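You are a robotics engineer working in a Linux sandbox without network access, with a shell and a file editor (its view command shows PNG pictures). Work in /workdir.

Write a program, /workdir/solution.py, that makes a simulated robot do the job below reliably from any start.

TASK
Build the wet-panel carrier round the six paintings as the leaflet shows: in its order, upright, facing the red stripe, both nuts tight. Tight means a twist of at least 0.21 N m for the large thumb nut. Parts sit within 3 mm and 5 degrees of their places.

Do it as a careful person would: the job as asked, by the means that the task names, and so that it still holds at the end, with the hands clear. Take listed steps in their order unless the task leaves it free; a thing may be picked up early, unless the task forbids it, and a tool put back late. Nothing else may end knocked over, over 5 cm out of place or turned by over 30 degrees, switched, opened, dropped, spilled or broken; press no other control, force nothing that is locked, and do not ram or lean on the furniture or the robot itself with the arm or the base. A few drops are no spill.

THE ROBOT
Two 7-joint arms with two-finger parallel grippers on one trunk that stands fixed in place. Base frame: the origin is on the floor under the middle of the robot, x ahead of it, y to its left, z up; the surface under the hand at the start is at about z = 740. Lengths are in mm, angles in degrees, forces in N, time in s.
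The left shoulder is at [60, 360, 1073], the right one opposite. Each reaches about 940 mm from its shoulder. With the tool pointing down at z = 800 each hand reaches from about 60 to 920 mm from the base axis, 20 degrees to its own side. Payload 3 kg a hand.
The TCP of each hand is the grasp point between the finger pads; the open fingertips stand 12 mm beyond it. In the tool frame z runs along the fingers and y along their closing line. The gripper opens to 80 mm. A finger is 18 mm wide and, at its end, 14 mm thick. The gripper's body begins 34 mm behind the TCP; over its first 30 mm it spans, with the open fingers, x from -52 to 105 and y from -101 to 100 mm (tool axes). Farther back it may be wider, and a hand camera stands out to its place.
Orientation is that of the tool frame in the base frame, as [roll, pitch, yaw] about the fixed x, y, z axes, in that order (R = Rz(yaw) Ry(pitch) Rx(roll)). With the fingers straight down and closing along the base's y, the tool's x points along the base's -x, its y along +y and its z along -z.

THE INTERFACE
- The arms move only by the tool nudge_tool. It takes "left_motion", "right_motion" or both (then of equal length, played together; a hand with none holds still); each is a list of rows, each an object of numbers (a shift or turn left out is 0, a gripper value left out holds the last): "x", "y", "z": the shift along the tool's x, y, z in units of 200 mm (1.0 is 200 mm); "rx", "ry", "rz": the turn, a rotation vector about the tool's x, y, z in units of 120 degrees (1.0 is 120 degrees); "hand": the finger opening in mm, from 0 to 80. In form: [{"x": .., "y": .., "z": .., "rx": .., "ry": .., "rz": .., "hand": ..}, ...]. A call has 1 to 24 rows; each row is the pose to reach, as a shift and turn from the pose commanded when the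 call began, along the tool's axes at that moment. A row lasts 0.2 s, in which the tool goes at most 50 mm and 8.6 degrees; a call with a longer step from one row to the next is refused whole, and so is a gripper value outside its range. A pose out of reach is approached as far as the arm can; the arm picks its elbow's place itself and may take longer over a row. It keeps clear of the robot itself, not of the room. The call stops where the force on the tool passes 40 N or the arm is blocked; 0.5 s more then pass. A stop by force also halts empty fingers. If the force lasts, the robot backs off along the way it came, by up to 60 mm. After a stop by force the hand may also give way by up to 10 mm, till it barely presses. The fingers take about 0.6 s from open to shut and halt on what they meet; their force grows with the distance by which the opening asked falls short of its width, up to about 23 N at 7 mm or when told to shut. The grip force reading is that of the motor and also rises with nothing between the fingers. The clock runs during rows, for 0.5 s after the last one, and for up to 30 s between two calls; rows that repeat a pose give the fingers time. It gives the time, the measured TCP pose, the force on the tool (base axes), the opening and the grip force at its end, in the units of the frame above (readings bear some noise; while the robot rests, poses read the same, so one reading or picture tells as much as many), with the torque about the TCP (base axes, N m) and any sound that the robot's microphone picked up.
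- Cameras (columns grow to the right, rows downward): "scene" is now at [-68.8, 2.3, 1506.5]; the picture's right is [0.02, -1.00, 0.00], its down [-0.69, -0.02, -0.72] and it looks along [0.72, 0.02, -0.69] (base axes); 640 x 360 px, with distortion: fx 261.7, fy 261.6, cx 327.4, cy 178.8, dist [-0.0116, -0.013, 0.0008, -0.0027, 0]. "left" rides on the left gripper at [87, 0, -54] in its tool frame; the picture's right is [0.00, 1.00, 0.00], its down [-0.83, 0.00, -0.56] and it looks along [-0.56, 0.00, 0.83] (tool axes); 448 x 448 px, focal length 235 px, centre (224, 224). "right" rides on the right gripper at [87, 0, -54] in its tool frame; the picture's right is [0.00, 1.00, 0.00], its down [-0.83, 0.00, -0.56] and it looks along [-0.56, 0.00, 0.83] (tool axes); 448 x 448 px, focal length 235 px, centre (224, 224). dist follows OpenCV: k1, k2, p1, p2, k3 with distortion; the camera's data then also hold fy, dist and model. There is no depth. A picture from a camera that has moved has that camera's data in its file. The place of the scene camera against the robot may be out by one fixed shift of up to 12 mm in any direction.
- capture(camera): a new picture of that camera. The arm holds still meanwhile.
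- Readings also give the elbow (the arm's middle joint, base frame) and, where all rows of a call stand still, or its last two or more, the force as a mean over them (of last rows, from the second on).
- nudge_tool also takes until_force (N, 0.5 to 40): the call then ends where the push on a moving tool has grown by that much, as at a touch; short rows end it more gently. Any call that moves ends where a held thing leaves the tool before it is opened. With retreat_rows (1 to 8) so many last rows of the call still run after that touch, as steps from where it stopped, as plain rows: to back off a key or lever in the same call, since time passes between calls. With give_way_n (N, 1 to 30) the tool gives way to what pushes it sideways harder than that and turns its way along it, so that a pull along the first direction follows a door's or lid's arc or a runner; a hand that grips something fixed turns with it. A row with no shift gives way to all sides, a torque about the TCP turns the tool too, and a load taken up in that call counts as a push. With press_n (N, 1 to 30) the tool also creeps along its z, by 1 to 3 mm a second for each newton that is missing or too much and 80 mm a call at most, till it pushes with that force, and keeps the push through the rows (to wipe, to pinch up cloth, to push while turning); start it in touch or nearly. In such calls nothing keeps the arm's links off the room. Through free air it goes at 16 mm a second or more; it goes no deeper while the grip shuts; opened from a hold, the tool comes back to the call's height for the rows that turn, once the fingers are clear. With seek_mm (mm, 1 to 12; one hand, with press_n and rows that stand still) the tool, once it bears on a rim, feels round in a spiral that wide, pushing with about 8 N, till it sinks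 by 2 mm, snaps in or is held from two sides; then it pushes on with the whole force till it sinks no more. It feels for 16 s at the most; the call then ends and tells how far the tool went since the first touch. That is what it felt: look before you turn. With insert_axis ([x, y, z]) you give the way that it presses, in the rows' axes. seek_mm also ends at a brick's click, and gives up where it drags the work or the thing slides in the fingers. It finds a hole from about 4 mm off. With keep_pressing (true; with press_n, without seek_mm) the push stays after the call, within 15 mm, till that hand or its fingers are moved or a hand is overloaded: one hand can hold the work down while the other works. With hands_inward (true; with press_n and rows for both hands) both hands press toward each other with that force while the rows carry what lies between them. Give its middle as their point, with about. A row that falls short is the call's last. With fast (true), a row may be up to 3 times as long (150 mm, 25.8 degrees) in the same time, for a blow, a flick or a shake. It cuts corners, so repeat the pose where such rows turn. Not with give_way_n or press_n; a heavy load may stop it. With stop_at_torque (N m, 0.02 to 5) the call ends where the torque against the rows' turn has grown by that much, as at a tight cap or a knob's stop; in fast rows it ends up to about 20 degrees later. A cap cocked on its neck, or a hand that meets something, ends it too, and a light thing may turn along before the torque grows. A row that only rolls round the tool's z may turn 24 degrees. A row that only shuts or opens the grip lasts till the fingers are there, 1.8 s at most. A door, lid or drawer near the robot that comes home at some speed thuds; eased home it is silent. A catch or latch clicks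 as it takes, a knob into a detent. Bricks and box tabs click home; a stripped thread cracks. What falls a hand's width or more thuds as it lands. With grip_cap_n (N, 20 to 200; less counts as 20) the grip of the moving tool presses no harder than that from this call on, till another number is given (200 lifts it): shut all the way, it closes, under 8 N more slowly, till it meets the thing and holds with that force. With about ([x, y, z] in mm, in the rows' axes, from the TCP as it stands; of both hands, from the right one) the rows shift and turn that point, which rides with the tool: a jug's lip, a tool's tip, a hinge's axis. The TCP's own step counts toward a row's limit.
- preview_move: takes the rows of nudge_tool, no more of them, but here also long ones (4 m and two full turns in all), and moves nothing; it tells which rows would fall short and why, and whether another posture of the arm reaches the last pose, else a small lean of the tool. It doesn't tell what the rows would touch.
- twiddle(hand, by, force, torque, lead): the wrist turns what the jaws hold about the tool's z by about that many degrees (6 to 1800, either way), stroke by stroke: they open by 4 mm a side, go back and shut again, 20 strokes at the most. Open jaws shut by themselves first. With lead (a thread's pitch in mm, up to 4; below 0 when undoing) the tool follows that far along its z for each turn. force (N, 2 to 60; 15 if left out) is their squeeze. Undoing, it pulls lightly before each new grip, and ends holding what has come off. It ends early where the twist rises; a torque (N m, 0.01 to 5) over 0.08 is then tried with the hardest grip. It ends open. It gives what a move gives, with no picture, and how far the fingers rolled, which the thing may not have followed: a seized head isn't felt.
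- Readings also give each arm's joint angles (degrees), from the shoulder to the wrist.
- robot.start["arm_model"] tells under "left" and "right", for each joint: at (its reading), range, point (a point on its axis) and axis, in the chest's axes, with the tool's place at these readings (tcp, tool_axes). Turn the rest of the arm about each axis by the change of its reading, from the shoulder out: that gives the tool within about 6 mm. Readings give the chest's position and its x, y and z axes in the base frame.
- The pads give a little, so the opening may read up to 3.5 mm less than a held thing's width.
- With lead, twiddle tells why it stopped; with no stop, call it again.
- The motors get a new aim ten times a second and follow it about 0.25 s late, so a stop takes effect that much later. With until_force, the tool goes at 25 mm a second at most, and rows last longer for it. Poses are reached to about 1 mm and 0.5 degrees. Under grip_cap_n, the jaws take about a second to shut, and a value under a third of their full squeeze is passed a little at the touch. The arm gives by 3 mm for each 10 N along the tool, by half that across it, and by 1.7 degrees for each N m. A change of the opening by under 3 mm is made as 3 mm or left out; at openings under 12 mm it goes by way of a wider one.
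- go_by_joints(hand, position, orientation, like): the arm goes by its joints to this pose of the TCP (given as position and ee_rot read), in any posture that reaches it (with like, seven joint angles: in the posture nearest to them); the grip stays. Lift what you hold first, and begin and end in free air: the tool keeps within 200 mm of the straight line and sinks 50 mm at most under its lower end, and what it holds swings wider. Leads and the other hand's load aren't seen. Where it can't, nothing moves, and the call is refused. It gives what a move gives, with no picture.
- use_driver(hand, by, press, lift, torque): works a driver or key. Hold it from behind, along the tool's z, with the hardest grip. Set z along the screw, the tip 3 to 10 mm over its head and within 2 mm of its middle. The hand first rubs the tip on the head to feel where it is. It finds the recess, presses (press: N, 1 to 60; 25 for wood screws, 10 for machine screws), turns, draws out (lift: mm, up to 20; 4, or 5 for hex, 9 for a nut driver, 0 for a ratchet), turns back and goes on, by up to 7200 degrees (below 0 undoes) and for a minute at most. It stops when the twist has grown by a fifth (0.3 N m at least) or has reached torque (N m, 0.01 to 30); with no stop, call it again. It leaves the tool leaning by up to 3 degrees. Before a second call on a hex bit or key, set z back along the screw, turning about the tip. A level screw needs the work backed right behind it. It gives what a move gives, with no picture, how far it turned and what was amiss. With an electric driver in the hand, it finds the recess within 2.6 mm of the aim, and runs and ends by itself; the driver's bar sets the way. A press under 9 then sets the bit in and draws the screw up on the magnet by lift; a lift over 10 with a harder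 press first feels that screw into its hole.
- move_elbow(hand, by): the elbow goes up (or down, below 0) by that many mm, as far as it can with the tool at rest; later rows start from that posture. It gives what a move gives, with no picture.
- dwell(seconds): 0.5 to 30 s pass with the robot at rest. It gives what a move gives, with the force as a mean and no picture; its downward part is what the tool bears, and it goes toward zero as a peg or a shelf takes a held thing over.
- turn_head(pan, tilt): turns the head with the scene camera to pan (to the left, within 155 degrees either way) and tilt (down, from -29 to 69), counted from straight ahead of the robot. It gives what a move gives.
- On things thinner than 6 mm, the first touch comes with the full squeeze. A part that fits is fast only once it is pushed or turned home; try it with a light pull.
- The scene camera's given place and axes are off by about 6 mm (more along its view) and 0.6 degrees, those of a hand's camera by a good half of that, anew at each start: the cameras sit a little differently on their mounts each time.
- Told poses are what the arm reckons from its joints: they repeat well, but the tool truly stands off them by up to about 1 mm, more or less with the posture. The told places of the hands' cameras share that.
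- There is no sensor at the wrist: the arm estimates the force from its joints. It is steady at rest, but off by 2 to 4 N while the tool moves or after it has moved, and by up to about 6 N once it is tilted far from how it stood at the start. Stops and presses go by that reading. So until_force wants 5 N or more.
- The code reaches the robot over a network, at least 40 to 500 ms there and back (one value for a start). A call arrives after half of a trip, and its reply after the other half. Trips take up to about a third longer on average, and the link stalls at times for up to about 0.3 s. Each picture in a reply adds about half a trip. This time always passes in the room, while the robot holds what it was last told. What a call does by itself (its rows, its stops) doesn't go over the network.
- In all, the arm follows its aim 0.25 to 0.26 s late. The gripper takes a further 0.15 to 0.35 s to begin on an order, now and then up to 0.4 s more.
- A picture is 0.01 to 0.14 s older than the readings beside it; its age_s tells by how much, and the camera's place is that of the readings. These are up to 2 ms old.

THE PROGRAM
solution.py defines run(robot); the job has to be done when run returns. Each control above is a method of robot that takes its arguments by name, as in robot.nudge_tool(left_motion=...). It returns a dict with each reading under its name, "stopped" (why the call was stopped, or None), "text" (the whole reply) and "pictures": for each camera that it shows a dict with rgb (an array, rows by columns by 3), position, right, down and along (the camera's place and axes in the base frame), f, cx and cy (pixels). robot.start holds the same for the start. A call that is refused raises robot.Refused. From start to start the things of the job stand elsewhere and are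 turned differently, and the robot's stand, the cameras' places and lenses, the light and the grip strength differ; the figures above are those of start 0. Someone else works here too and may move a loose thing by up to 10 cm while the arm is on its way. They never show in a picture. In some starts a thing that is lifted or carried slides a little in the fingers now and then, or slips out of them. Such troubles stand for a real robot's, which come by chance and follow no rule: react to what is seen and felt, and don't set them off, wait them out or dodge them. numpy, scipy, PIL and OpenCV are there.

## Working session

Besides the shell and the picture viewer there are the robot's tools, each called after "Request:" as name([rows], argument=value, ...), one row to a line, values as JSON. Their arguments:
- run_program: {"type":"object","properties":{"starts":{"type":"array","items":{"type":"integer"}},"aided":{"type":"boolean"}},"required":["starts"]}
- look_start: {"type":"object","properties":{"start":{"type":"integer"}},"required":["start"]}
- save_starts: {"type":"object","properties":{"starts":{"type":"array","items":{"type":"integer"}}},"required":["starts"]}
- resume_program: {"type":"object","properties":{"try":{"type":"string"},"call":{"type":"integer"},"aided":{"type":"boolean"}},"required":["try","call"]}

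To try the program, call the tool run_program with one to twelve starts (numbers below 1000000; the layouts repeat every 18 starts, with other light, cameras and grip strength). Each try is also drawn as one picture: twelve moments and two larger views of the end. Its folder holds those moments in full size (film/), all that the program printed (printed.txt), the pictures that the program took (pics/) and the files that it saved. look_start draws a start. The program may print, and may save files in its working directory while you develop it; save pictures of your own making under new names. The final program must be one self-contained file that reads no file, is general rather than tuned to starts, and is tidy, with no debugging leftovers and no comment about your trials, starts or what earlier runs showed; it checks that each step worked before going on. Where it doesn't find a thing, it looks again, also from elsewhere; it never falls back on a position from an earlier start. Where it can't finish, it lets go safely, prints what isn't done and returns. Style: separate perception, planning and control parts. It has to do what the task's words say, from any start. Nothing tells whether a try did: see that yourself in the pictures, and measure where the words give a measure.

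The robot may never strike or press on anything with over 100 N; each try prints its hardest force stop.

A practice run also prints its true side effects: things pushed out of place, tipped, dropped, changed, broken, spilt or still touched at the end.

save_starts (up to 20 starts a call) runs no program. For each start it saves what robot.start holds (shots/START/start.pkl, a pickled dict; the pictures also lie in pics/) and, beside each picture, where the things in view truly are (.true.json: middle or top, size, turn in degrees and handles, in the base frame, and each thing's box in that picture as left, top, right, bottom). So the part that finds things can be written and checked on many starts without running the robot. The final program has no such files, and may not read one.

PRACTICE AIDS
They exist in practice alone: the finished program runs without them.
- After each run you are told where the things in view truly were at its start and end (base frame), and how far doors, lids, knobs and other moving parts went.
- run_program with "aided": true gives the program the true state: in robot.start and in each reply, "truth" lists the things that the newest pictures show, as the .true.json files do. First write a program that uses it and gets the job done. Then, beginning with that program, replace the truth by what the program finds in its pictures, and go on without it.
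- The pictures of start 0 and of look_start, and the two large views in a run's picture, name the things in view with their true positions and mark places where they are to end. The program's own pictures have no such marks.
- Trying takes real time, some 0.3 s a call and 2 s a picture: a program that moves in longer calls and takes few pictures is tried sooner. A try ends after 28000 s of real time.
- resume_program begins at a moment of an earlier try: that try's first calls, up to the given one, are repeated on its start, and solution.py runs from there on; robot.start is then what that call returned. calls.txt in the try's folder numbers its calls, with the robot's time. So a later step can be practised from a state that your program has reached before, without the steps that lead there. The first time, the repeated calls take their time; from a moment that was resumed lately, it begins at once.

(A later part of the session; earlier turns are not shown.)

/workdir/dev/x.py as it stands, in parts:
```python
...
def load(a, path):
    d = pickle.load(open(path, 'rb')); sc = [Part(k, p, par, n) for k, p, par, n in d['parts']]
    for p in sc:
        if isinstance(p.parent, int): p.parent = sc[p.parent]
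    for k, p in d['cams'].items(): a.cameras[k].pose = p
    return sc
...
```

```bash
cd /workdir; cat src/h_job.py
```

```text
# =====================================================================================
# The job
# =====================================================================================

class Job:
    """Works through the leaflet. After trouble it puts back what it holds and tries again, if need be after a new look round."""

    ATTEMPTS, TRIES_OF_A_STEP = 25, 6

    def __init__(self, robot):
        self.arms = Arms(robot)
        self.bench = Bench(self.arms)
        self.homes, self.tight, self.prepared = {}, set(), False
        self.origin = self.gripped = None

    @property
    def parts(self):
        return self.bench.parts

    def run(self):
        for hand in HANDS:
            self.arms.move(hand, raised(self.arms.tools[hand], max(1080 - self.arms.tools[hand][2, 3], 0)), PARK[hand])
        failures, failed_looks, unsure = Counter(), 0, True
        for _ in range(self.ATTEMPTS):
            try:
                if unsure:
                    failed_looks += 1
                    self.bench.survey()
                    failed_looks = 0
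                self.prepare()
                self.assemble()
                self.fasten()
                break
            except (Trouble, self.arms.robot.Refused) as trouble:
                print("Trouble:", trouble)
                note("trouble", trouble)  #dbg
                self.withdraw()
                step = sum(part.base.kind == "floor" for part in self.parts)
                failures[step] += 1
                unsure = isinstance(trouble, Missing) or failed_looks > 0 or failures[step] % 2 == 0
                if failed_looks > 1 or failures[step] == self.TRIES_OF_A_STEP:
                    break
        for hand in HANDS:
            self.bench.park(hand)

    def undone(self):
        if not self.parts:
            return ["all steps"]
        return [left[0].name for left, _ in open_steps(self.parts)] + ["tightening the nuts"] * (len(self.tight) < 2)

    # ---- taking and letting go

    def reach(self, hand, pose, gap=None):
        self.bench.park(other(hand))
        self.arms.travel(self.bench.room(hand), pose, gap)

    def close_on(self, hand, part, grip, kind):
        """Comes over a part, looks, and shuts the fingers on it. grip is the tool's pose in the part's frame."""
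        arms, handling = self.arms, HANDLING[kind]
        self.reach(hand, backed(part.world() @ grip), handling.opening)
        self.bench.check_loose(self.bench.sight(hand, part))
        goal = upright(part.world()) @ grip
        if self.bench.room(hand, part).spare(goal, handling.opening) < 0:
            raise Trouble(f"there is no room to take the {part.name}")
        arms.move(hand, goal @ frame(z=-25), step=20.0)
        if arms.feel(hand, goal, 9.0) and np.linalg.norm(arms.tools[hand][:3, 3] - goal[:3, 3]) > 2:
            raise Missing(f"the fingers met something at the {part.name}")
        arms.grip(hand, 0)
        if not self.holds(hand, kind):
            raise Missing(f"the fingers missed the {part.name}")
        part.pose = upright(part.pose)

    def holds(self, hand, kind):
        width = HANDLING[kind].width
        return max(width - 4, 1.2) < self.arms.gaps[hand] < width + 3

    def take(self, choice):
        hand, part, arms = choice.hand, choice.part, self.arms
        self.close_on(hand, part, choice.grip.pose, part.kind)
        self.origin = (part.parent, part.pose)
        self.hold(hand, part, choice.grip.pose)
        stuck = arms.feel(hand, raised(arms.aims[hand], HANDLING[part.kind].lift), 14.0)
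        self.refit(hand, part)
        if stuck:
            raise Trouble(f"the {part.name} doesn't come free")
        slide = to_twist(part.pose @ choice.grip.pose)
        if part.kind in SMALL and (slide[2] > 4 or abs(slide[4]) > 7):
            raise Trouble(f"the {part.name} has slid toward the fingertips")

    def hold(self, hand, part, grip):
        part.parent, part.pose = hand, inverse(grip)
        self.gripped = part.pose

    def refit(self, hand, part, base=None, slides=None):
        """Looks at the held part and, if given, at what lies under it. Returns the views."""
        if not self.holds(hand, part.kind):
            raise Trouble(f"the {part.name} has slipped out")
        views = self.bench.fit_held(hand, part, self.gripped, slides)
        self.gripped = part.pose
        if base is self.bench.floor:
            self.bench.check_floor(views)
        if base is not None:
            self.bench.fit_over(views, part, base)
        return views

    def let_go(self, hand, part, parent, pose):
        """Opens the fingers on a part that now belongs at a pose on its parent, and draws the hand out."""
        arms = self.arms
        arms.grip(hand, HANDLING[part.kind].release)
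        part.parent, part.pose = parent, pose
        if parent is self.bench.floor:
            arms.move(hand, raised(arms.aims[hand], max(TABLE + 175 - arms.aims[hand][2, 3], 40)), step=15.0)
        else:
            self.back_off(hand)

    def back_off(self, hand):
        start = self.arms.aims[hand]
        self.arms.move(hand, start @ frame(z=-25), backed(start), step=15.0)

    def over(self, part, base, pose, height, aside=(0, 0)):
        """The tool's pose that holds a part at a height over a pose on a base, or on the table if the base is None."""
        return (base.world() if base else np.eye(4)) @ frame(*aside, height) @ pose @ inverse(part.pose)

    def height_over(self, part, base, pose):
        return (self.arms.tools[part.parent] - self.over(part, base, pose, 0))[2, 3]

    def lower_onto(self, hand, part, base, pose, height, tolerance):
        """Lowers a part from a height to a pose on a base, with a fresh look and a slightly different aim at each try."""
        arms, foot = self.arms, (0, 0, part.shape.bounds[0][2])
        for aside in ((0, 0), (0, 0), (0.7, 0.7), (-0.7, -0.7), (0.7, -0.7), (-0.7, 0.7)):
            arms.move(hand, self.over(part, base, pose, height + 3), step=10.0)
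            self.refit(hand, part, base)
            if base is self.bench.floor and self.bench.room(hand, part).spare(self.over(part, base, pose, 0)) < 0:
                raise Trouble(f"the {part.name} has turned too far in the fingers")
            arms.settle(hand, self.over(part, base, pose, height, aside), apply(part.pose, foot), tolerance, 5)
            arms.press_down(hand, self.height_over(part, base, pose) + 0.5, 7.0, 2.0)
            self.refit(hand, part, base)
            left = part.world(arms.tools)[2, 3] - (base.world() @ pose if base else pose)[2, 3]
            note("lowered", part, left, tilt_of(part.world(arms.tools)))  #dbg
            if left < 2.5 and tilt_of(part.world(arms.tools)) < 2.5:
                return
            arms.move(hand, raised(arms.aims[hand], height + 6 - left), step=5.0)
        raise Trouble(f"the {part.name} doesn't go in")

    def set_down(self, hand, part, base, pose):
        """Puts the held part on the table, or back in its holder."""
        height = HANDLING[part.kind].lift - 3
        self.reach(hand, self.over(part, base, pose, height + 15))
        self.refit(hand, part, base)
        self.lower_onto(hand, part, base, pose, height, 0.4 if base else 2.0)
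        self.let_go(hand, part, base, pose)

    def withdraw(self):
        """After trouble: frees the hands, puts back what they hold and lifts them clear."""
        arms = self.arms
        for hand in HANDS:
            for part in [part for part in self.parts if part.parent == hand]:
                if self.holds(hand, part.kind):
                    try:
                        self.lift_clear(hand)
                        self.set_down(hand, part, *self.origin)
                    except (Trouble, arms.robot.Refused) as trouble:
                        print("Trouble:", trouble)
                        if part.held and self.holds(hand, part.kind):
                            arms.feel(hand, raised(arms.aims[hand], TABLE - arms.aims[hand][2, 3]), 8.0)
                part.parent, part.pose = self.origin
            arms.grip(hand, min(arms.gaps[hand] + 10, 80))
            self.lift_clear(hand)

    def lift_clear(self, hand):
        """Raises a hand straight up till it and its load are clear of everything."""
        room, start = self.bench.room(hand), self.arms.aims[hand]
        height = next((height for height in range(0, 200, 10) if room.spare(raised(start, height)) > 15), 200)
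        if height:
            self.arms.feel(hand, raised(start, height), 20.0, 8.0)

    # ---- bringing things within reach

    def prepare(self):
        for rack in of_kind(self.parts, "rack"):
            self.homes.setdefault(rack, rack.pose)
        for _ in range(4):
            if self.prepared and feasible(self.parts) or next(open_steps(self.parts), None) is None:
                return
            chores = preparation(self.parts, self.bench.area)
            note("plan", chores)  #dbg
            if chores is None:
                raise Trouble("no way is found to bring all parts within reach")
            for part, goal in chores:
                {"floor": self.drag_floor, "rack": self.drag_rack}.get(part.kind, self.put_aside)(part, goal)
            self.prepared = True

    def put_aside(self, part, spot):
        choice = choose(self.parts, part, [spot, spot @ frame(yaw=180)])
        if choice.hand is None:
            raise Trouble(f"the {part.name} can't be put aside")
        self.take(choice)
        self.set_down(choice.hand, part, None, choice.seat)
        self.bench.sight(choice.hand, part)

    def drag_floor(self, floor, site):
        """Draws the floor to its site by its rods, stroke by stroke."""
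        arms = self.arms
        for _ in range(12):
            stroke = next_stroke(self.parts, floor.pose, site)
            if stroke is None or site_miss(floor.pose, site).max() < 7:
                return
            hand = stroke.hand
            self.close_on(hand, floor, stroke.grip, "floor")
            start = arms.aims[hand]
            arms.follow(hand, [raised(start, 1.5), frame(*stroke.shift) @ raised(start, 1.5)], step=5.0, until_force=20.0)
            moved = (arms.tools[hand][:3, 3] - start[:3, 3]) * [1, 1, 0]
            floor.pose = drawn(floor.pose, stroke.side, moved)[-1]
            arms.move(hand, frame(*moved) @ start)
            arms.grip(hand, HANDLING["floor"].release)
            self.back_off(hand)
            self.bench.sight(hand, floor, 10.0, 5.0)

    def drag_rack(self, rack, goal):
        """Draws a rack along its length by one of its paintings."""
        arms = self.arms
        shift = rack.pose[:3, 1] * ((goal[:3, 3] - rack.pose[:3, 3]) @ rack.pose[:3, 1])
        choice = min((choose(self.parts, part, [frame(*shift) @ part.world()], moved=rack)
                      for part in of_kind(self.parts, "painting") if part.parent is rack), key=lambda choice: choice.cost)
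        if choice.hand is None:
            raise Trouble("a rack can't be drawn nearer")
        hand = choice.hand
        self.close_on(hand, choice.part, choice.grip.pose, "painting")
        start = arms.aims[hand]
        arms.follow(hand, [frame(*shift) @ start], step=4.0, until_force=20.0)
        rack.pose = frame(*(arms.tools[hand][:3, 3] - start[:3, 3]) * [1, 1, 0]) @ rack.pose
        arms.grip(hand, HANDLING["painting"].opening)
        self.back_off(hand)
        self.bench.sight(hand, choice.part, 9.0, 5.0)

    def return_rack(self, rack):
        """Pushes a rack back to where it stood, by its last painting."""
        home, left = self.homes[rack], [part for part in self.parts if part.parent is rack]
        if len(left) == 1 and abs((home[:3, 3] - rack.pose[:3, 3]) @ rack.pose[:3, 1]) > 15:
            way_back = Solids(footprints(self.parts, rack, [home]))
            if way_back.gap_to(Solids.of_parts([part for part in self.parts if not part.rides_on(rack)])) > 5:
                self.drag_rack(rack, home)

    # ---- the leaflet's steps

    def assemble(self):
        seating = {"wall": self.seat_wall, "guard": self.seat_panel, "painting": self.seat_panel,
                   "bar": self.seat_on_rods, "handle": self.seat_on_rods, "nut": self.start_nut}
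        while True:
            left, places = next(open_steps(self.parts), ([], []))
            if not left:
                return
            if left[0].kind == "painting":
                self.return_rack(left[0].parent)
            choice = next_choice(self.parts, left, places)
            note("choice", choice, self)  #dbg
            if choice.hand is None:
                raise Trouble(f"the {choice.part.name} is out of reach")
            (self.take_guard if choice.part.kind == "guard" else self.take)(choice)
            seating[choice.part.kind](choice.hand, choice.part, choice.seat)

    def confirm(self, hand, part, seat):
        """Checks that a part that was let go sits on its seat. If that doesn't show, it is pressed home and felt."""
        arms, floor = self.arms, self.bench.floor
        miss = self.bench.seat_miss(hand, part, seat)
        note("confirm", part, miss, self)  #dbg
        if miss < 2.2:
            return
        top = HANDLE_HEIGHT - 2 if part.kind == "handle" else part.shape.bounds[1][2]
        aside = 30 * np.sign(apply(inverse(floor.pose @ seat), arms.tools[hand][:3, 3])[1]) * (part.kind == "wall")
        goal = tool_pose(*apply(floor.pose @ seat, (0, aside, top + 12)), yaw_of(arms.tools[hand] @ DOWN))
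        above = raised(goal, max(arms.aims[hand][2, 3] - goal[2, 3], 45))
        arms.move(hand, above, gap=0)
        arms.press_down(hand, above[2, 3] - goal[2, 3] + 1, 9.0, 3.0)
        proud = arms.tools[hand][2, 3] - goal[2, 3]
        note("pressed", part, proud)  #dbg
        arms.move(hand, above, step=15.0)
        if proud > 2.5:
            raise Trouble(f"the {part.name} isn't down on its seat")

    def seat_wall(self, hand, wall, seat):
        floor = self.bench.floor
        self.reach(hand, self.over(wall, floor, seat, 40))
        self.refit(hand, wall, floor)
        self.lower_onto(hand, wall, floor, seat, TENON + 2, 0.5)
        self.let_go(hand, wall, floor, seat)
        self.confirm(hand, wall, seat)

    def take_guard(self, choice):
        """In its rack a guard can be had only by a corner. It is stood on the table and taken again by its middle."""
        arms, hand, guard, middle = self.arms, choice.hand, choice.part, middle_grip(choice.grip)
        if choice.grip is middle:
            return self.take(choice)
        spot = perch(self.parts, self.bench.area, choice)
        note("perch", spot[:2, 3], yaw_of(spot))  #dbg
        if spot is None:
            raise Trouble("there is no room to stand the guard")
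        self.take(choice)
        self.reach(hand, raised(spot, 25) @ choice.grip.pose)
        self.bench.check_loose(self.refit(hand, guard))
        arms.press_down(hand, 26, 6.0, 2.0)
        arms.grip(hand, 13)
        guard.parent, guard.pose = self.origin = None, spot
        arms.move(hand, spot @ middle.pose, step=12.0, turn=4.0)
        arms.grip(hand, 0)
        self.hold(hand, guard, middle.pose)
        arms.move(hand, raised(arms.aims[hand], 15), step=10.0)
        self.refit(hand, guard, slides=[STILL, SHIFTED])

    def seat_panel(self, hand, panel, seat):
        floor = self.bench.floor
        self.reach(hand, self.over(panel, floor, seat, WALL_HEIGHT + 35, (0, -9 * np.sign(seat[1, 3]))))
        for _ in range(5):
            self.refit(hand, panel, floor)
            self.level(hand, panel, seat)
            if self.dip(hand, panel, seat):
                self.slide_down(hand, panel, seat)
                self.let_go(hand, panel, floor, seat)
                return self.confirm(hand, panel, seat)
            self.arms.move(hand, raised(self.arms.aims[hand], 45), step=6.0)
        raise Trouble(f"the {panel.name} doesn't enter its grooves")

    def level(self, hand, panel, seat):
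        """Rests a panel on the walls' tops beside its grooves. That sets it level and tells how low it hangs in the fingers."""
        arms = self.arms
        rest = self.bench.mouth(seat) @ frame(y=-9 * np.sign(seat[1, 3] * seat[0, 0]))
        arms.move(hand, raised(rest, 30) @ inverse(panel.pose), step=10.0)
        arms.press_down(hand, 42, 6.0, 2.0)
        pose = panel.world(arms.tools)
        note("level", panel, pose[2, 3] - rest[2, 3], self)  #dbg
        self.gripped = panel.pose = inverse(arms.tools[hand]) @ raised(pose, rest[2, 3] - pose[2, 3])
        arms.move(hand, raised(arms.aims[hand], 7), step=7.0)

    def dip(self, hand, panel, seat):
        """Dips a panel into its grooves, the corner under the camera first. True if it went in."""
        arms, bench = self.arms, self.bench
        near = np.sign(apply(inverse(panel.pose), CAMERA_MOUNT[:3, 3])[0])

        def goal(height, shift=0.0, tilt=0.0):
            corner = frame(near * (75 + shift), 0, height, pitch=near * tilt)
            return bench.mouth(seat) @ corner @ frame(-near * 75) @ inverse(panel.pose)

        arms.move(hand, goal(6, -2.3, 3.5), step=12.0)
        self.refit(hand, panel, bench.floor, [STILL])
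        corner = apply(panel.pose, (near * 75, 0, 0))
        arms.settle(hand, goal(2.5, -2.3, 3.5), corner, 0.35, 5)
        depth = 20 if panel.kind == "guard" else 9
        free = not arms.feel(hand, raised(arms.aims[hand], -8), 7.0, 1.5)
        free = free and arms.follow(hand, [goal(-5.5, 1.2, 3.5), goal(-5.5, 1.2), goal(-depth)], step=1.5, turn=0.7, until_force=7.0)
        self.refit(hand, panel, bench.floor)
        pushed = apply(panel.pose, (near * 75, 0, 0)) - corner
        note("dipped", panel, free, pushed)  #dbg
        return free and abs(pushed[0]) < 1.4 and abs(pushed[2]) < 3.5

    def slide_down(self, hand, panel, seat):
        """Lowers a panel in its grooves as far as the fingers fit."""
        arms, room = self.arms, self.bench.room(hand, panel)
        top = self.bench.mouth(seat) @ inverse(panel.pose)
        depth = next((depth for depth in range(int(WALL_HEIGHT), 50, -1)
                      if room.spare(raised(top, -depth), HANDLING[panel.kind].release) > 2.5), 50)
        for _ in range(3):
            if not arms.feel(hand, raised(top, -depth), 8.0):
                break
        note("slid", panel, depth, self.height_over(panel, self.bench.floor, seat))  #dbg
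        if arms.tools[hand][2, 3] > top[2, 3] - depth + 5:
            raise Trouble(f"the {panel.name} sticks in its grooves")

    def seat_on_rods(self, hand, part, seat):
        floor, above = self.bench.floor, ROD_TOP - seat[2, 3]
        beside = [self.over(part, floor, seat, above + 20, (0, aside)) for aside in (45, -45)]
        self.reach(hand, max(beside, key=lambda pose: reach_left(hand, pose)))
        self.refit(hand, part, floor)
        self.lower_onto(hand, part, floor, seat, above + (2.5 if part.kind == "handle" else 1.0), 0.4)
        self.let_go(hand, part, floor, seat)
        self.confirm(hand, part, seat)

    def start_nut(self, hand, nut, seat):
        """Sets a nut on its rod, down to where the thread takes it."""
        arms, floor = self.arms, self.bench.floor
        start = raised(seat, THREAD_START - NUT_SEAT)
        above = ROD_TOP - THREAD_START
        self.reach(hand, self.over(nut, floor, start, above + 25))
        for _ in range(3):
            arms.move(hand, self.over(nut, floor, start, above + 14), step=10.0)
            self.refit(hand, nut, floor)
            arms.settle(hand, self.over(nut, floor, start, above + 2.5), apply(nut.pose, (0, 0, 0)), 0.35, 5)
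            arms.press_down(hand, self.height_over(nut, floor, start) + 0.5, 6.0, 1.5)
            if self.height_over(nut, floor, start) > 3:
                arms.seek(hand)
            note("nut", self.height_over(nut, floor, start))  #dbg
            if self.height_over(nut, floor, start) < 3:
                return self.let_go(hand, nut, floor, start)
            arms.move(hand, raised(arms.aims[hand], 8), step=5.0)
        raise Trouble("a nut doesn't go on its rod")

    def fasten(self):
        """Runs both nuts down before either is tightened, so that the bar comes down level."""
        nuts = of_kind(self.parts, "nut")
        for nut in nuts + nuts[:1]:
            self.run_down(nut, NUT_SEAT + (2.2 if nut is nuts[0] and nut.pose[2, 3] > NUT_SEAT + 4 else 1.2))
        for nut in nuts + nuts[:1]:
            self.tighten(nut)

    def come_to(self, nut, height):
        """Brings the open hand round a nut, with its TCP at a height over the nut's foot.

        Returns the hand, and its pose as a function of a turn about the rod.
        """
        arms, bench = self.arms, self.bench
        side = np.sign(nut.pose[0, 3])
        _, hand, yaw = turning_choice(self.parts, side)
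        if np.linalg.norm((arms.tools[hand] - nut.world())[:2, 3]) > 10:
            self.reach(hand, bench.floor.pose @ tool_pose(side * ROD_X, 0, NUT_SEAT + 60, yaw), 40)
        arms.move(hand, bench.floor.pose @ tool_pose(side * ROD_X, 0, NUT_SEAT + 45, yaw), step=15.0, gap=40)
        bench.fit_nut(hand, nut)

        def pose(turn):
            return bench.floor.pose @ tool_pose(side * ROD_X, 0, nut.pose[2, 3] + height, yaw + turn)

        arms.move(hand, pose(0), step=10.0)
        return hand, pose

    def run_down(self, nut, height):
        for _ in range(6):
            before = nut.pose[2, 3]
            if before < height + 0.3:
                return
            hand, _ = self.come_to(nut, 20)
            stopped = self.arms.twiddle(hand, float(np.clip((nut.pose[2, 3] - height) * 360, 90, 900)))
            self.arms.move(hand, raised(self.arms.aims[hand], 22), step=15.0)
            self.bench.fit_nut(hand, nut)
            if nut.pose[2, 3] < NUT_SEAT + 2.5 and (stopped or before - nut.pose[2, 3] < 0.3):
                return
        raise Trouble("a nut doesn't run down")

    def tighten(self, nut):
        """Turns a nut with the hardest grip till the pads have slid over its knurls in several strokes."""
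        arms, slips = self.arms, 0
        hand, pose = self.come_to(nut, 15)
        for stroke in range(16):
            if stroke % 4 == 3:
                hand, pose = self.come_to(nut, 15)
            arms.move(hand, pose(SWING), turn=8.0)
            gaps = [arms.grip(hand, 0)]
            for turn in (20, 3, -11, -30, -SWING):
                arms.follow(hand, [pose(turn)], turn=4.0)
                gaps.append(arms.gaps[hand])
            note("stroke", gaps, arms.reply[hand + "_moment"], nut, self)  #dbg
            arms.grip(hand, 38)
            slips += np.ptp(gaps) > 0.55
            if slips >= (2 if nut in self.tight else 3):
                arms.move(hand, pose(0), raised(pose(0), 45), turn=8.0)
                self.tight.add(nut)
                return
        raise Trouble("a nut doesn't get tight")


def run(robot):
    job = Job(robot)
    try:
        job.run()
    except (Trouble, robot.Refused) as trouble:
        print("Trouble:", trouble)
    undone = job.undone()
    print("Not done: " + ", ".join(undone) if undone else "The carrier is built and both nuts are tight.")
```

```bash
cd /workdir; cat dev/mk.sh dev/y.py dev/nofasten.py dev/cont.py dev/ed.py dev/h.py; cat dev/e53.py; ls dev | tr '\n' ' '
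```

```text
#!/bin/bash
cd /workdir; cat src/[a-z]_*.py dev/x.py "$@" > solution.py; python -m py_compile solution.py
# ---- notes for the whole job
job_run = run
HELDS = []
def true_of(part, tools=None):
    T = SHOTS[-1][2].get('truth') if SHOTS else None
    if not T: return ''
    W = part.world(tools); lo, hi = part.shape.bounds; c = apply(W, (lo + hi) / 2)
    word = {'nut': 'nut', 'rack': 'slotted', 'stand': 'mortised'}.get(part.kind, part.kind)
    C = [t for t in T if word in t['name']]
    if not C: return 'T none'
    t = min(C, key=lambda t: np.linalg.norm(np.array(t['centre']) - c))
    return 'T d%s yaw %.1f tilt %s' % (np.round(np.array(t['centre']) - c, 1), wrap(t['yaw'] - yaw_of(W), 180), t['tilt'])
def note(tag, *a):
    r = lambda x, n=2: np.round(x, n)
    if tag == 'survey':
        log('N survey', a[0], ' '.join('%s %s' % (d[0], r(max([x[0] for x in d[1]], default=0))) if d[0] not in ('colours', 'details', 'follow', 'site') else str([r(x) if not isinstance(x, str) else x for x in d[1:]]) if d[0] in ('details', 'follow') else '' for d in DEBUG)); DEBUG.clear()
        log('N   ', [(p.name, *r([*p.pose[:2, 3], yaw_of(p.pose)], 0).astype(int).tolist()) for p in a[1].parts if p.parent is None], [to_twist(c.pose) for c in a[1].arms.cameras.values()])
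    elif tag == 'sight':
        p, before, V, b = a; log('N sight', p.name, 'base', r(p.base.shift_since(before[0])[[0, 1, 5]], 1), 'own', r(p.shift_since(before[1]), 1) if p is not p.base else '', r(support(V, b.parts, p)), true_of(p))
    elif tag == 'loose':
        if a[1] < .45: log('N loose', a[0].name, r(a[1]))
    elif tag == 'held':
        p, g, ans, b = a; k = int(np.argmax([x[0] for x in ans])); keep = p.pose; p.pose = ans[k][2]
        HELDS.append((len(SHOTS) - 1, p.kind, g, [(q.kind, q.pose, b.parts.index(q.parent) if isinstance(q.parent, Part) else q.parent, q.name) for q in b.parts], {n: c.pose for n, c in b.arms.cameras.items()})); pickle.dump(HELDS, open('helds.pkl', 'wb'))
        log('N held' if k or ans[0][0] < .5 else 'N hold', p.name, 'k', k, r([ans[0][0], ans[k][0]]), r(to_twist(p.pose @ inverse(g))[[0, 2, 4]], 1), true_of(p, b.arms.tools)); p.pose = keep
    elif tag == 'over':
        p, base, before, V, b = a; log('N over', p.name, r(p.shift_since(before[0]), 1), r(support(V, b.parts, p)[0]), 'base', r(base.shift_since(before[1])[[0, 1, 5]], 1), true_of(p, b.arms.tools))
    elif tag == 'floor':
        f, pose, sh = a; d = f.shift_since(pose)[[0, 1, 5]]
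        if sh < .55 or np.abs(d).max() > 1.5: log('N floor', r(d, 1), r(sh), true_of(f))
    elif tag == 'seat':
        log('N seat', a[0].name, [(float(r(s)), r(to_twist(inverse(a[1]) @ P)[[2, 4]], 1).tolist()) for s, P in a[2]])
    elif tag == 'confirm':
        log('N confirm', a[0].name, r(a[1], 1), true_of(a[0]))
    elif tag == 'plan':
        log('N plan', None if a[0] is None else [(c.part.name, r([*(c.goal - c.part.pose)[:2, 3], wrap(yaw_of(c.goal) - yaw_of(c.part.pose))], 0).astype(int).tolist()) for c in a[0]]); DEBUG.clear()
    elif tag == 'choice':
        c, j = a; log('N == choice', c.part.name, c.hand, r(c.cost, 1), c.grip and (c.grip.end, c.grip.cost), 'call', j.arms.robot.n); dump(j.arms, j.parts, 'c%d' % j.arms.robot.n); pickle.dump(j.bench.area, open('area.pkl', 'wb'))
    elif tag == 'level':
        log('N level', a[0].name, r(a[1], 1))
    elif tag == 'nutfit':
        n, V, b = a; log('N nutfit', r(n.pose[2, 3], 1), r(support(V, b.parts, n)), true_of(n))
    elif tag == 'stroke':
        log('N stroke', a[0], a[1][2])
    elif tag == 'trouble':
        import traceback; log('N !!!! trouble', a[0], [f.name for f in traceback.extract_tb(a[0].__traceback__)][1:])
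    else: log('N', tag, *[x.name if isinstance(x, Part) else r(x, 1) if isinstance(x, (float, np.ndarray)) else x for x in a])
def run(robot):
    try: job_run(Spy(robot))
    finally: save_shots()
def _nf(self): self.tight = {1, 2}
Job.fasten = _nf
Job.ATTEMPTS = 12
# continue the job from a dumped state: STATE is set by the file that follows
def resumed(robot, path, area=None):
    job = Job(robot); job.bench.parts = load(job.arms, path); job.prepared = True
    import os
    f = os.path.dirname(path) + '/area.pkl'
    job.bench.area = pickle.load(open(f, 'rb')) if os.path.exists(f) else np.array(area, float)
    for rack in of_kind(job.parts, 'rack'): job.homes[rack] = rack.pose
    return job
def run(robot): run_test(robot)
def sub(path, old, new, count=1):
    path = '/workdir/src/' + path
    s = open(path).read()
    assert s.count(old) == count, (path, old, s.count(old))
    open(path, 'w').write(s.replace(old, new))
def between(path, start, end, new):
    path = '/workdir/src/' + path
    s = open(path).read(); a = s.index(start); b = s.index(end, a) if end else len(s)
    open(path, 'w').write(s[:a] + new + s[b:])
"""offline helpers"""
import pickle, glob, os, sys
import numpy as np
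_src = ''.join(open(f).read() for f in sorted(glob.glob('/workdir/src/[a-z]_*.py')))
def note(*a): pass
exec(compile(_src, 'all', 'exec'), globals())
from PIL import Image, ImageDraw
np.set_printoptions(precision=2, suppress=True, linewidth=200)

def tool_from(rd, h):
    T = frame(*rd[h + '_position'], *rd[h + '_ee_rot'][::-1]); return T

def load_shots(run, cams=None):
    cams = cams or {n: Camera(n) for n in ('left', 'right', 'scene')}
    S = pickle.load(open(f'{run}/shots.pkl', 'rb')); V = []
    for tag, cam, rep in S:
        rd = rep.get('readings')
        tools = {h: tool_from(rd, h) if rd else frame(0, 0, 3000) for h in HANDS}
        gaps = {h: rd[h + '_finger_gap'] if rd else 80 for h in HANDS}
        v = View(cams[cam], rep['pictures'][cam], tools, gaps); v.tag = tag; v.truth = rep.get('truth'); V.append(v)
    return V, cams

def scene_from_truth(T):
    kinds = {'carrier floor': 'floor', 'grooved end wall': 'wall', 'plywood guard': 'guard', 'landscape painting': 'painting', 'clamping bar': 'bar', 'carrying handle': 'handle', 'large thumb nut': 'nut'}
    out = []; seen = set()
    for t in T:
        key = (t['name'], tuple(t['centre']))
        if t['name'] not in kinds or key in seen: continue
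        seen.add(key); k = kinds[t['name']]
        z = t['foot_top_z'][0] + (TENON if k == 'wall' else 0)
        p = Part(k, frame(t['centre'][0], t['centre'][1], z, t['yaw'])); out.append(p)
        if k == 'wall': out.append(Part('stand', frame(t['centre'][0], t['centre'][1], TABLE, t['yaw'])))
        if k == 'guard': out.append(Part('rack', p.pose @ frame(0, -SLOT_Y[0], -SLOT_FLOOR)))
    return out

def overlay(view, scene, parts=None, scale=2, crop=None, found=True):
    im = np.clip(view.rgb, 0, 255).astype(np.uint8).copy()
    edge = cv2.Canny((view.free * 255).astype(np.uint8), 50, 100) > 0
    im[edge] = (255, 0, 255)
    im = cv2.resize(im, None, fx=scale, fy=scale, interpolation=cv2.INTER_CUBIC)
    parts = scene if parts is None else parts
    if parts:
        e = Edges(view, parts, scene, 3)
        if len(e.pixel):
            f, s = e.nearest(np.zeros(len(e.pixel)), 1.0)
            for p, n, ff, ss, w in zip(e.pixel, e.normal, f, s, e.weight):
                t = np.array([n[1], -n[0]]) * 2.0
                ok = ss > 0.4 and abs(ff) < 0.9
                col = (0, 255, 0) if ok else (255, 0, 0) if ss > 0.4 else (0, 0, 255)
                if w <= 0.151: col = (0, 255, 255)
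                a, b = ((p - t + .5) * scale - .5) * 16, ((p + t + .5) * scale - .5) * 16
                cv2.line(im, tuple(a.astype(int).tolist()), tuple(b.astype(int).tolist()), col, 1, cv2.LINE_AA, 4)
    if view.camera.name != 'scene': im = im[::-1, ::-1]
    if crop: im = im[crop[1] * scale:crop[3] * scale, crop[0] * scale:crop[2] * scale]
    return np.ascontiguousarray(im)

def mosaic(ims, out, cols=2, labels=None):
    h = max(i.shape[0] for i in ims); w = max(i.shape[1] for i in ims)
    M = np.zeros((h * ((len(ims) + cols - 1) // cols), w * cols, 3), np.uint8)
    for j, i in enumerate(ims):
        i = np.ascontiguousarray(i)
        if labels: cv2.putText(i, str(labels[j]), (4, 14), cv2.FONT_HERSHEY_SIMPLEX, 0.5, (255, 255, 0), 1, cv2.LINE_AA)
        M[h * (j // cols):h * (j // cols) + i.shape[0], w * (j % cols):w * (j % cols) + i.shape[1]] = i
    Image.fromarray(M).save(out)

def desc(T):
    e = Rotation.from_matrix(T[:3, :3]).as_euler('xyz', degrees=True)
    return '(%.1f %.1f %.1f | yaw %.2f p %.2f r %.2f)' % (*T[:3, 3], e[2], e[1], e[0])

def edge_report(views, scene, part, select, axis, tol=2.5, label=''):
    """least-squares offset (mm) along a local axis of the pieces chosen by select(local points, normals)"""
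    A = []; B = []
    for v in views:
        e = Edges(v, [part], scene, 8)
        if not len(e.pixel): continue
        f, s = e.nearest(np.zeros(len(e.pixel)), tol)
        J = e.jacobian(e.misfit()[1], part)[:, :3]
        ax = axis(e.local) if callable(axis) else np.array(axis, float)
        j = (J * ax).sum(1)
        m = select(e.local) & (s > 0.5) & (e.weight > 0.16) & (abs(j) > 0.5 * np.linalg.norm(J, axis=1))
        A += list(j[m]); B += list(f[m])
    A = np.array(A); B = np.array(B)
    if len(A): print('%-22s n=%3d median %.2f  iqr %.2f' % (label, len(A), np.median(B / A), np.subtract(*np.percentile(B / A, [75, 25]))))
    else: print(label, 'none')

def truth_scene(start):
    from truth import things
    return scene_from_truth(things(start % 18))

def load_state(path, cams):
    d = pickle.load(open(path, 'rb')); sc = [Part(k, p, par, n) for k, p, par, n in d['parts']]
    for p in sc:
        if isinstance(p.parent, int): p.parent = sc[p.parent]
    for k, p in d['cams'].items(): cams[k].pose = p
    return sc

def plan_view(scene, extra=(), k=0.33, title=''):
    """top view; x up, y left"""
    im = np.full((int(800 * k), int(1400 * k), 3), 255, np.uint8)
    px = lambda P: np.c_[(740 - P[:, 1]) * k, (1080 - P[:, 0]) * k]
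    col = dict(floor=(200, 120, 0), wall=(150, 80, 0), guard=(200, 160, 60), painting=(0, 0, 255), bar=(0, 160, 0), handle=(0, 0, 0), nut=(255, 0, 0), stand=(160, 160, 160), rack=(160, 160, 160), leaflet=(200, 0, 200))
    def draw(pose, boxes, c):
        for b in boxes: cv2.polylines(im, [cv2.convexHull((px(apply(pose, box_corners(b))) * 8).astype(np.int32))], True, c, 1, cv2.LINE_AA, 3)
    for h in HANDS: cv2.circle(im, tuple(px(shoulder(h)[None])[0].astype(int).tolist()), int(800 * k), (200, 220, 255), 1)
    for p in scene:
        draw(p.world(), p.shape.hull, col[p.kind])
        if p.kind == 'floor': draw(p.world(), [np.array([(-60, -80, 0), (60, -76, 1.)])], (255, 0, 0))
    for pose, boxes, c in extra: draw(pose, boxes, c)
    cv2.putText(im, title, (4, 14), cv2.FONT_HERSHEY_SIMPLEX, 0.45, (0, 0, 0), 1, cv2.LINE_AA)
    im[-1] = im[:, -1] = 128
    return im

def survey_run(i): return f'/workdir/runs/{33 if i < 9 else 34:03d}_start{i}'

def calibrated(i):
    V,cams=load_shots(survey_run(i))
    for n,p in pickle.load(open(f'/workdir/tmp/cal{i}.pkl','rb')).items(): cams[n].pose=p
    return V,cams,truth_scene(i)

def scene(i):
    """true layout with parents and names"""
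    sc=truth_scene(i)
    for p,n in zip([p for p in sc if p.kind=='painting'],('purple','blue','green','yellow','orange','red')): p.name=n+' painting'
    for p in sc:
        for kinds,base in ((('wall',),'stand'),(('guard','painting'),'rack')):
            if p.kind in kinds: p.attach(min([b for b in sc if b.kind==base],key=lambda b:np.linalg.norm(b.pose[:3,3]-p.pose[:3,3])))
    sc.append(Part('leaflet',frame(990,117,TABLE,-86) if i==11 else pickle.load(open(f'/workdir/tmp/leaf{i}.pkl','rb'))))
    return sc
def run(robot): run_test(robot)
def tr(a):
    a.picture('right'); T = [t for t in SHOTS[-1][2]['truth'] if 'painting' in t['name'] and np.hypot(*(np.array(t['centre']) - a.tools['right'][:3, 3])[:2]) < 110 and t['tilt'] > 0]
    log('N truth', [(t['centre'], t['yaw'], t['tilt']) for t in T]); return T[0] if T else None
def test(robot):
    job = resumed(robot, '/workdir/runs/048_start121/c328.pkl'); a, b = job.arms, job.bench; h = 'right'
    g = [p for p in job.parts if p.name.startswith('green')][0]; rack = g.parent
    g.parent = None; g.pose = frame(743, -163, 742, -100, 0, -90) @ frame(z=-50)
    c = np.array([743., -163])
    for shift, turn, mode in (((10, -150), 0, 'pos'), ((-20, -150), 0, 'press'), ((-40, -100), 10, 'pos')):
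        a.move(h, raised(a.aims[h], 15), tool_pose(*c, 766, 171), gap=60)
        a.press_down(h, 14, 6.0, 1.5)
        start = a.aims[h]
        end = frame(*shift) @ start @ frame(yaw=-turn)
        if mode == 'pos': a.follow(h, [raised(start, -2), raised(end, -2)], step=10.0)
        else: a.follow(h, [start] * 2 + [end], step=10.0, press_n=12.0)
        a.move(h, raised(a.aims[h], 15)); t = tr(a); c = np.array(t['centre'][:2])
__pycache__ cont.py e1.py e10.py e11.py e12.py e13.py e14.py e15.py e16.py e17.py e18.py e19.py e2.py e3.py e4.py e5.py e50.py e51.py e52.py e53.py e6.py e7.py e8.py e9.py ed.py h.py hd.py lg.sh lib0.py mk.sh n.sh nofasten.py ov.py par.sh r.sh sh.py sheet.py show.py t1.py t10.py t11.py t12.py t13.py t14.py t15.py t16.py t17.py t18.py t19.py t2.py t20.py t21.py t22.py t23.py t24.py t25.py t26.py t27.py t28.py t29.py t3.py t30.py t4.py t40.py t41.py t42.py t43.py t44.py t45.py t5.py t50.py t51.py t52.py t6.py t7.py t8.py t9.py truth.py two.sh x.py y.py 
```

```bash
cd /workdir; cat dev/x.py dev/r.sh dev/n.sh dev/sh.py dev/hd.py dev/t50.py dev/two.sh dev/par.sh dev/t29.py; ls runs | tail -30 | tr '\n' ' '; df -h /workdir | tail -1
```

```text
# ---- development harness (never part of the final file)
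import pickle, time
np.set_printoptions(precision=2, suppress=True, linewidth=200)
SHOTS = []
def log(*a):
    open('log.txt', 'a').write(' '.join(map(str, a)) + '\n')
def desc(T):
    e = Rotation.from_matrix(T[:3, :3]).as_euler('xyz', degrees=True)
    return '(%.2f %.2f %.2f | yaw %.2f p %.2f r %.2f)' % (*T[:3, 3], e[2], e[1], e[0])
class Spy:
    def __init__(s, robot): s.r = robot; s.start = robot.start; s.start.setdefault('arm_model', pickle.load(open('/workdir/shots/3/start.pkl', 'rb'))['arm_model']); s.Refused = robot.Refused; s.n = 0; s.last = robot.start
    def __getattr__(s, name):
        f = getattr(s.r, name)
        def call(**kw):
            s.n += 1
            try: rep = f(**kw)
            except s.Refused as e: log('  #%d REFUSED' % s.n, name, e); raise
            if name == 'capture':
                rep['readings'] = {k: v for k, v in s.last.items() if k not in ('pictures', 'truth', 'text', 'arm_model')}
                SHOTS.append((str(s.n), kw['camera'], rep)); log('  #%d capture %s shot %d' % (s.n, kw['camera'], len(SHOTS) - 1))
            elif name != 'preview_move':
                s.last = rep
                if name != 'dwell':
                    h = kw.get('hand') or ('left' if 'left_motion' in kw else 'right')
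                    log('  #%d %s %s' % (s.n, name[:5], h[0]), len(kw.get(h + '_motion', [])), {k: (np.round(v) if k == 'like' else v) for k, v in kw.items() if 'motion' not in k and k not in ('hand', 'position', 'orientation')} or '', rep[h + '_position'], rep[h + '_ee_rot'], 'F', rep[h + '_contact_force'], 'M', rep[h + '_moment'], 'gap', rep[h + '_finger_gap'], 'q', np.round(rep[h + '_joint angles']).astype(int), 't', rep['t'], rep['stopped'] or '')
                    extra = [l for l in rep['text'].split('\n') if not l.startswith(('t:', 'left_', 'right_', 'chest', 'head', 'left j', 'right j', 'truth', 'stops so far'))]
                    if extra: log('     ', ' | '.join(extra)[:500])
            return rep
        return call
def save_shots(): pickle.dump(SHOTS, open('shots.pkl', 'wb'))
def truth_scene(start):
    import sys; sys.path.insert(0, '/workdir/dev')
    from truth import things
    T = things(start % 18)
    kinds = {'carrier floor': 'floor', 'grooved end wall': 'wall', 'plywood guard': 'guard', 'landscape painting': 'painting', 'clamping bar': 'bar', 'carrying handle': 'handle', 'large thumb nut': 'nut'}
    out = []
    for t in T:
        if t['name'] not in kinds: continue
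        k = kinds[t['name']]
        z = t['foot_top_z'][0] + (TENON if k == 'wall' else 0)
        p = Part(k, frame(t['centre'][0], t['centre'][1], z, t['yaw'])); out.append(p)
        if k == 'wall': out.append(Part('stand', frame(t['centre'][0], t['centre'][1], TABLE, t['yaw'])))
        if k == 'guard': out.append(Part('rack', p.pose @ frame(0, -SLOT_Y[0], -SLOT_FLOOR)))
    return out
def survey(a, start):
    sc = truth_scene(start); V = []
    for h in HANDS: a.move(h, raised(a.tools[h], 1080 - a.tools[h][2, 3]), PARK[h])
    for h in HANDS:
        s = SIDE[h]
        for x, y, z, yaw, pitch in ((480, 520, 1100, -10, -10), (600, 330, 1080, -70, -10), (620, 130, 1100, -30, -20), (600, 130, 1080, 60, -10)):
            a.move(h, tool_pose(x, y * s + 50, z, yaw * s, pitch)); V.append(a.picture(h))
        a.move(h, PARK[h])
    fr = {p: (3, 3, 0, 0, 0, 2) for p in sc}; fr.update({a.cameras[h]: (3, 3, 3, .4, .4, .4) for h in HANDS})
    refine(V, sc, fr, tolerances=(4, 3, 2, 1))
    fr.update({v: VIEW_SLACK for v in V}); refine(V, sc, fr, tolerances=(1, .7))
    for h in HANDS: log(h, to_twist(a.cameras[h].pose))
    return sc
def dump(a, sc, name):
    idx = {p: i for i, p in enumerate(sc)}
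    pickle.dump(dict(parts=[(p.kind, p.pose, idx.get(p.parent, p.parent) if p.parent is not None else None, p.name) for p in sc], cams={k: c.pose for k, c in a.cameras.items()}), open(name + '.pkl', 'wb'))
    log('=== dump', name, 'at call', a.robot.n)
def load(a, path):
    d = pickle.load(open(path, 'rb')); sc = [Part(k, p, par, n) for k, p, par, n in d['parts']]
    for p in sc:
        if isinstance(p.parent, int): p.parent = sc[p.parent]
    for k, p in d['cams'].items(): a.cameras[k].pose = p
    return sc
def run_test(robot):
    try: test(Spy(robot))
    finally: save_shots()
def kind(sc, k, key=lambda p: -p.pose[1, 3]): return sorted([p for p in sc if p.kind == k], key=key)
#!/bin/bash
# short report of run $1: per start, key notes
for f in /workdir/runs/$(printf %03d $1)_start*; do echo "--- $(basename $f): $(tail -n 1 $f/printed.txt)"; grep '^N' $f/log.txt | sed -e 's/^N //' -e 's/  */ /g' -e 's/np.float64//g' -e 's/\[ /[/g' -e 's/ \]/]/g' | grep -E "${2:-trouble|plan}" | cut -c1-${3:-220}; done
#!/bin/bash
# notes of run $1 (start $2), optional grep pattern $3
f=$(ls -d /workdir/runs/$(printf %03d $1)_start$2* | tail -1)
grep '^N' $f/log.txt | sed -e 's/^N //' -e 's/  */ /g' -e 's/np.float64//g' -e 's/\[ /[/g' -e 's/ \]/]/g' | grep -E "${3:-.}"
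from h import *
# sh.py run start shots...   (raw pictures)
run=sorted(glob.glob(f'/workdir/runs/{int(sys.argv[1]):03d}_start{sys.argv[2]}*'))[-1]
S=pickle.load(open(run+'/shots.pkl','rb')); want=sys.argv[3:]
pick=[s for s in S if s[0] in want] if '-' not in want[0] else [s for s in S if int(want[0].split('-')[0])<=int(s[0])<=int(want[0].split('-')[1])]
mosaic([np.array(s[2]['pictures'][s[1]]['rgb'])[::-1,::-1] for s in pick],'/workdir/tmp/m1.png',3,[s[0]+s[1] for s in pick])
from h import *
def helds(run):
    """yields view, scene, part, gripped, true centre"""
    V,cams=load_shots(run); H=pickle.load(open(run+'/helds.pkl','rb'))
    for i,k,g,parts,cp in H:
        sc=[Part(kk,p,par,n) for kk,p,par,n in parts]
        for p in sc:
            if isinstance(p.parent,int): p.parent=sc[p.parent]
        part=[p for p in sc if p.held][0]; v=V[i]
        for n,p in cp.items(): cams[n].pose=p
        part.pose=g
        W=part.world(v.tools); lo,hi=part.shape.bounds; c=apply(W,(lo+hi)/2)
        C=[t for t in v.truth if k in t['name']]
        t=min(C,key=lambda t:np.linalg.norm(np.array(t['centre'])-c)) if C else None
        yield v,sc,part,g,t
def true_slide(v,part,t):
    W=part.world(v.tools); lo,hi=part.shape.bounds; c=apply(W,(lo+hi)/2)
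    return W[:3,:3].T@(np.array(t['centre'])-c)
import glob,re,pickle,sys,os
import numpy as np
for run in sorted(glob.glob('/workdir/runs/0*_start*')):
    if int(os.path.basename(run)[:3])<int(sys.argv[1]) or not os.path.exists(run+'/log.txt'): continue
    L=open(run+'/log.txt').read().split('\n')
    ev=[i for i,l in enumerate(L) if 'held thing left' in l and l.startswith('  #')]
    if not ev: continue
    try: S=pickle.load(open(run+'/shots.pkl','rb'))
    except Exception: S=[]
    for i in ev:
        name=next((l.split()[2] if l.split()[1]!='==' else l.split()[3] for l in L[i::-1] if l.startswith('N sight')),'?')
        m=re.match(r'  #(\d+) (\w+) (\w) (\d+).*?\[([-\d. ,]+)\] \[[-\d. ,]+\] F',L[i]); n=int(m[1]); pos=np.array(eval('['+m[5]+']'))
        g=next(l for l in L[i::-1] if "'until_force': 14.0" in l) if any("'until_force': 14.0" in l for l in L[:i+1]) else None
        p0=np.array(eval('['+re.search(r'\} \[([-\d. ,]+)\]',g)[1]+']')) if g else pos
        word={'nut':'nut','wall':'wall','guard':'guard','bar':'bar','handle':'handle'}.get(name,'painting')
        out=''
        for s in S:
            if int(s[0])>n:
                C=[t for t in s[2].get('truth',[]) if word in t['name'] and np.hypot(*(np.array(t['centre'])-pos)[:2])<170]
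                if C:
                    t=max(C,key=lambda t:(t['tilt']>3,-np.hypot(*(np.array(t['centre'])-pos)[:2]))); out='%s z%.0f tilt %s'%(np.round(np.array(t['centre'])-pos)[:2],t['centre'][2],t['tilt']); break
        print(os.path.basename(run),n,name,m[2],m[4],'moved',np.round(pos-p0),out)
#!/bin/bash
# two.sh script args... : splits the args over two single-threaded processes
cd /workdir/dev; export OMP_NUM_THREADS=1 OPENBLAS_NUM_THREADS=1; s=$1; shift; a=("$@"); n=$(( (${#a[@]}+1)/2 ))
python $s "${a[@]:0:$n}" > ../tmp/o1 2>&1 &
python $s "${a[@]:$n}" > ../tmp/o2 2>&1; wait; cat ../tmp/o1 ../tmp/o2 | sed -e 's/  */ /g' -e 's/\[ /[/g' -e 's/ \]/]/g'
#!/bin/bash
cd /workdir/dev; export OMP_NUM_THREADS=1 OPENBLAS_NUM_THREADS=1
python "$@" 0 1 2 3 4 5 6 7 8 > ../tmp/o1 2>&1 &
python "$@" 9 10 11 12 13 14 15 16 17 > ../tmp/o2 2>&1; wait; cat ../tmp/o1 ../tmp/o2
from h import *
import time
for i in map(int,sys.argv[1:]):
    sc=scene(i); area=pickle.load(open(f'../tmp/area{i}.pkl','rb')); t=time.time(); DEBUG.clear()
    ch=preparation(sc,area); fl=floor_of(sc); t1=time.time()-t
    msg=[]; extra=[]
    if ch is not None:
        for c in ch: c.part.pose=c.goal
        while True:
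            left,places=next(open_steps(sc),([],[]))
            if not left: break
            c=next_choice(sc,left,places)
            if c.hand is None: msg.append('FAIL '+c.part.name); break
            if c.part.kind=='guard':
                t=time.time(); sp=perch(sc,area,c)
                msg.append('%s g%.1f '%(c.hand[0],c.grip.cost)+('None' if sp is None else '%d/%d'%(np.linalg.norm((sp-c.part.world())[:2,3]),wrap(yaw_of(sp)-yaw_of(c.part.world())))+' t%.1f'%(time.time()-t)))
                if sp is not None: extra.append((sp,c.part.shape.hull,(255,0,255)))
            c.part.parent,c.part.pose=fl,c.seat
            if len(extra)==2 and c.part.kind=='guard': Image.fromarray(plan_view(sc,extra,title=str(i))).save(f'../tmp/p{i}.png')
    print(i,'t%.0f'%t1,None if ch is None else [c.part.name for c in ch],msg,flush=True)
045_start120 046_start110 046_start111 046_start113 046_start114 046_start115 046_start116 046_start117 046_start121 046_start122 046_start123 046_start124 046_start125 047_start117 048_start110 048_start111 048_start113 048_start114 048_start115 048_start116 048_start117 048_start121 048_start122 048_start123 048_start124 048_start125 049_start121 050_start121 051_start121 052_start121 /dev/vda        252G  6.5G   75G   8% /
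```

```bash
cd /workdir/dev; cat > t60.py <<'E'
import glob,pickle,os,sys
import numpy as np
for run in sorted(glob.glob('/workdir/runs/04[3-8]_start*')):
    try: S=pickle.load(open(run+'/shots.pkl','rb'))
    except Exception: continue
    seen={}; out=[]
    for k,(tag,cam,rep) in enumerate(S):
        for t in rep.get('truth',[]):
            if any(w in t['name'] for w in ('slotted','mortised','leaflet')):
                L=seen.setdefault(t['name'],[]); c=np.array(t['centre'][:2])
                d=min([np.linalg.norm(c-x) for x in L],default=0)
                if not L or d>12:
                    if k>11 and L: out.append('%s@%s %d'%(t['name'][:12],tag,d))
                    L.append(c)
    print(os.path.basename(run),out)
E
python t60.py | grep -v '\[\]'; cd ..; grep -h -i "moved\|someone" runs/04[3-8]*/printed.txt | sort | uniq -c
```

```text
045_start108 ['slotted dryi@137 52']
045_start113 ['slotted dryi@81 82']
045_start114 ['slotted dryi@92 18']
045_start115 ['slotted dryi@132 18']
045_start116 ['slotted dryi@115 68']
045_start118 ['mortised blo@142 853']
045_start119 ['mortised blo@163 869']
045_start120 ['slotted dryi@163 43']
046_start113 ['slotted dryi@81 82']
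046_start114 ['slotted dryi@93 18']
046_start116 ['slotted dryi@122 74']
048_start113 ['slotted dryi@81 83']
048_start114 ['slotted dryi@92 18']
048_start115 ['slotted dryi@146 18']
048_start116 ['slotted dryi@109 74']
      1 Trouble: the bar has been moved
```

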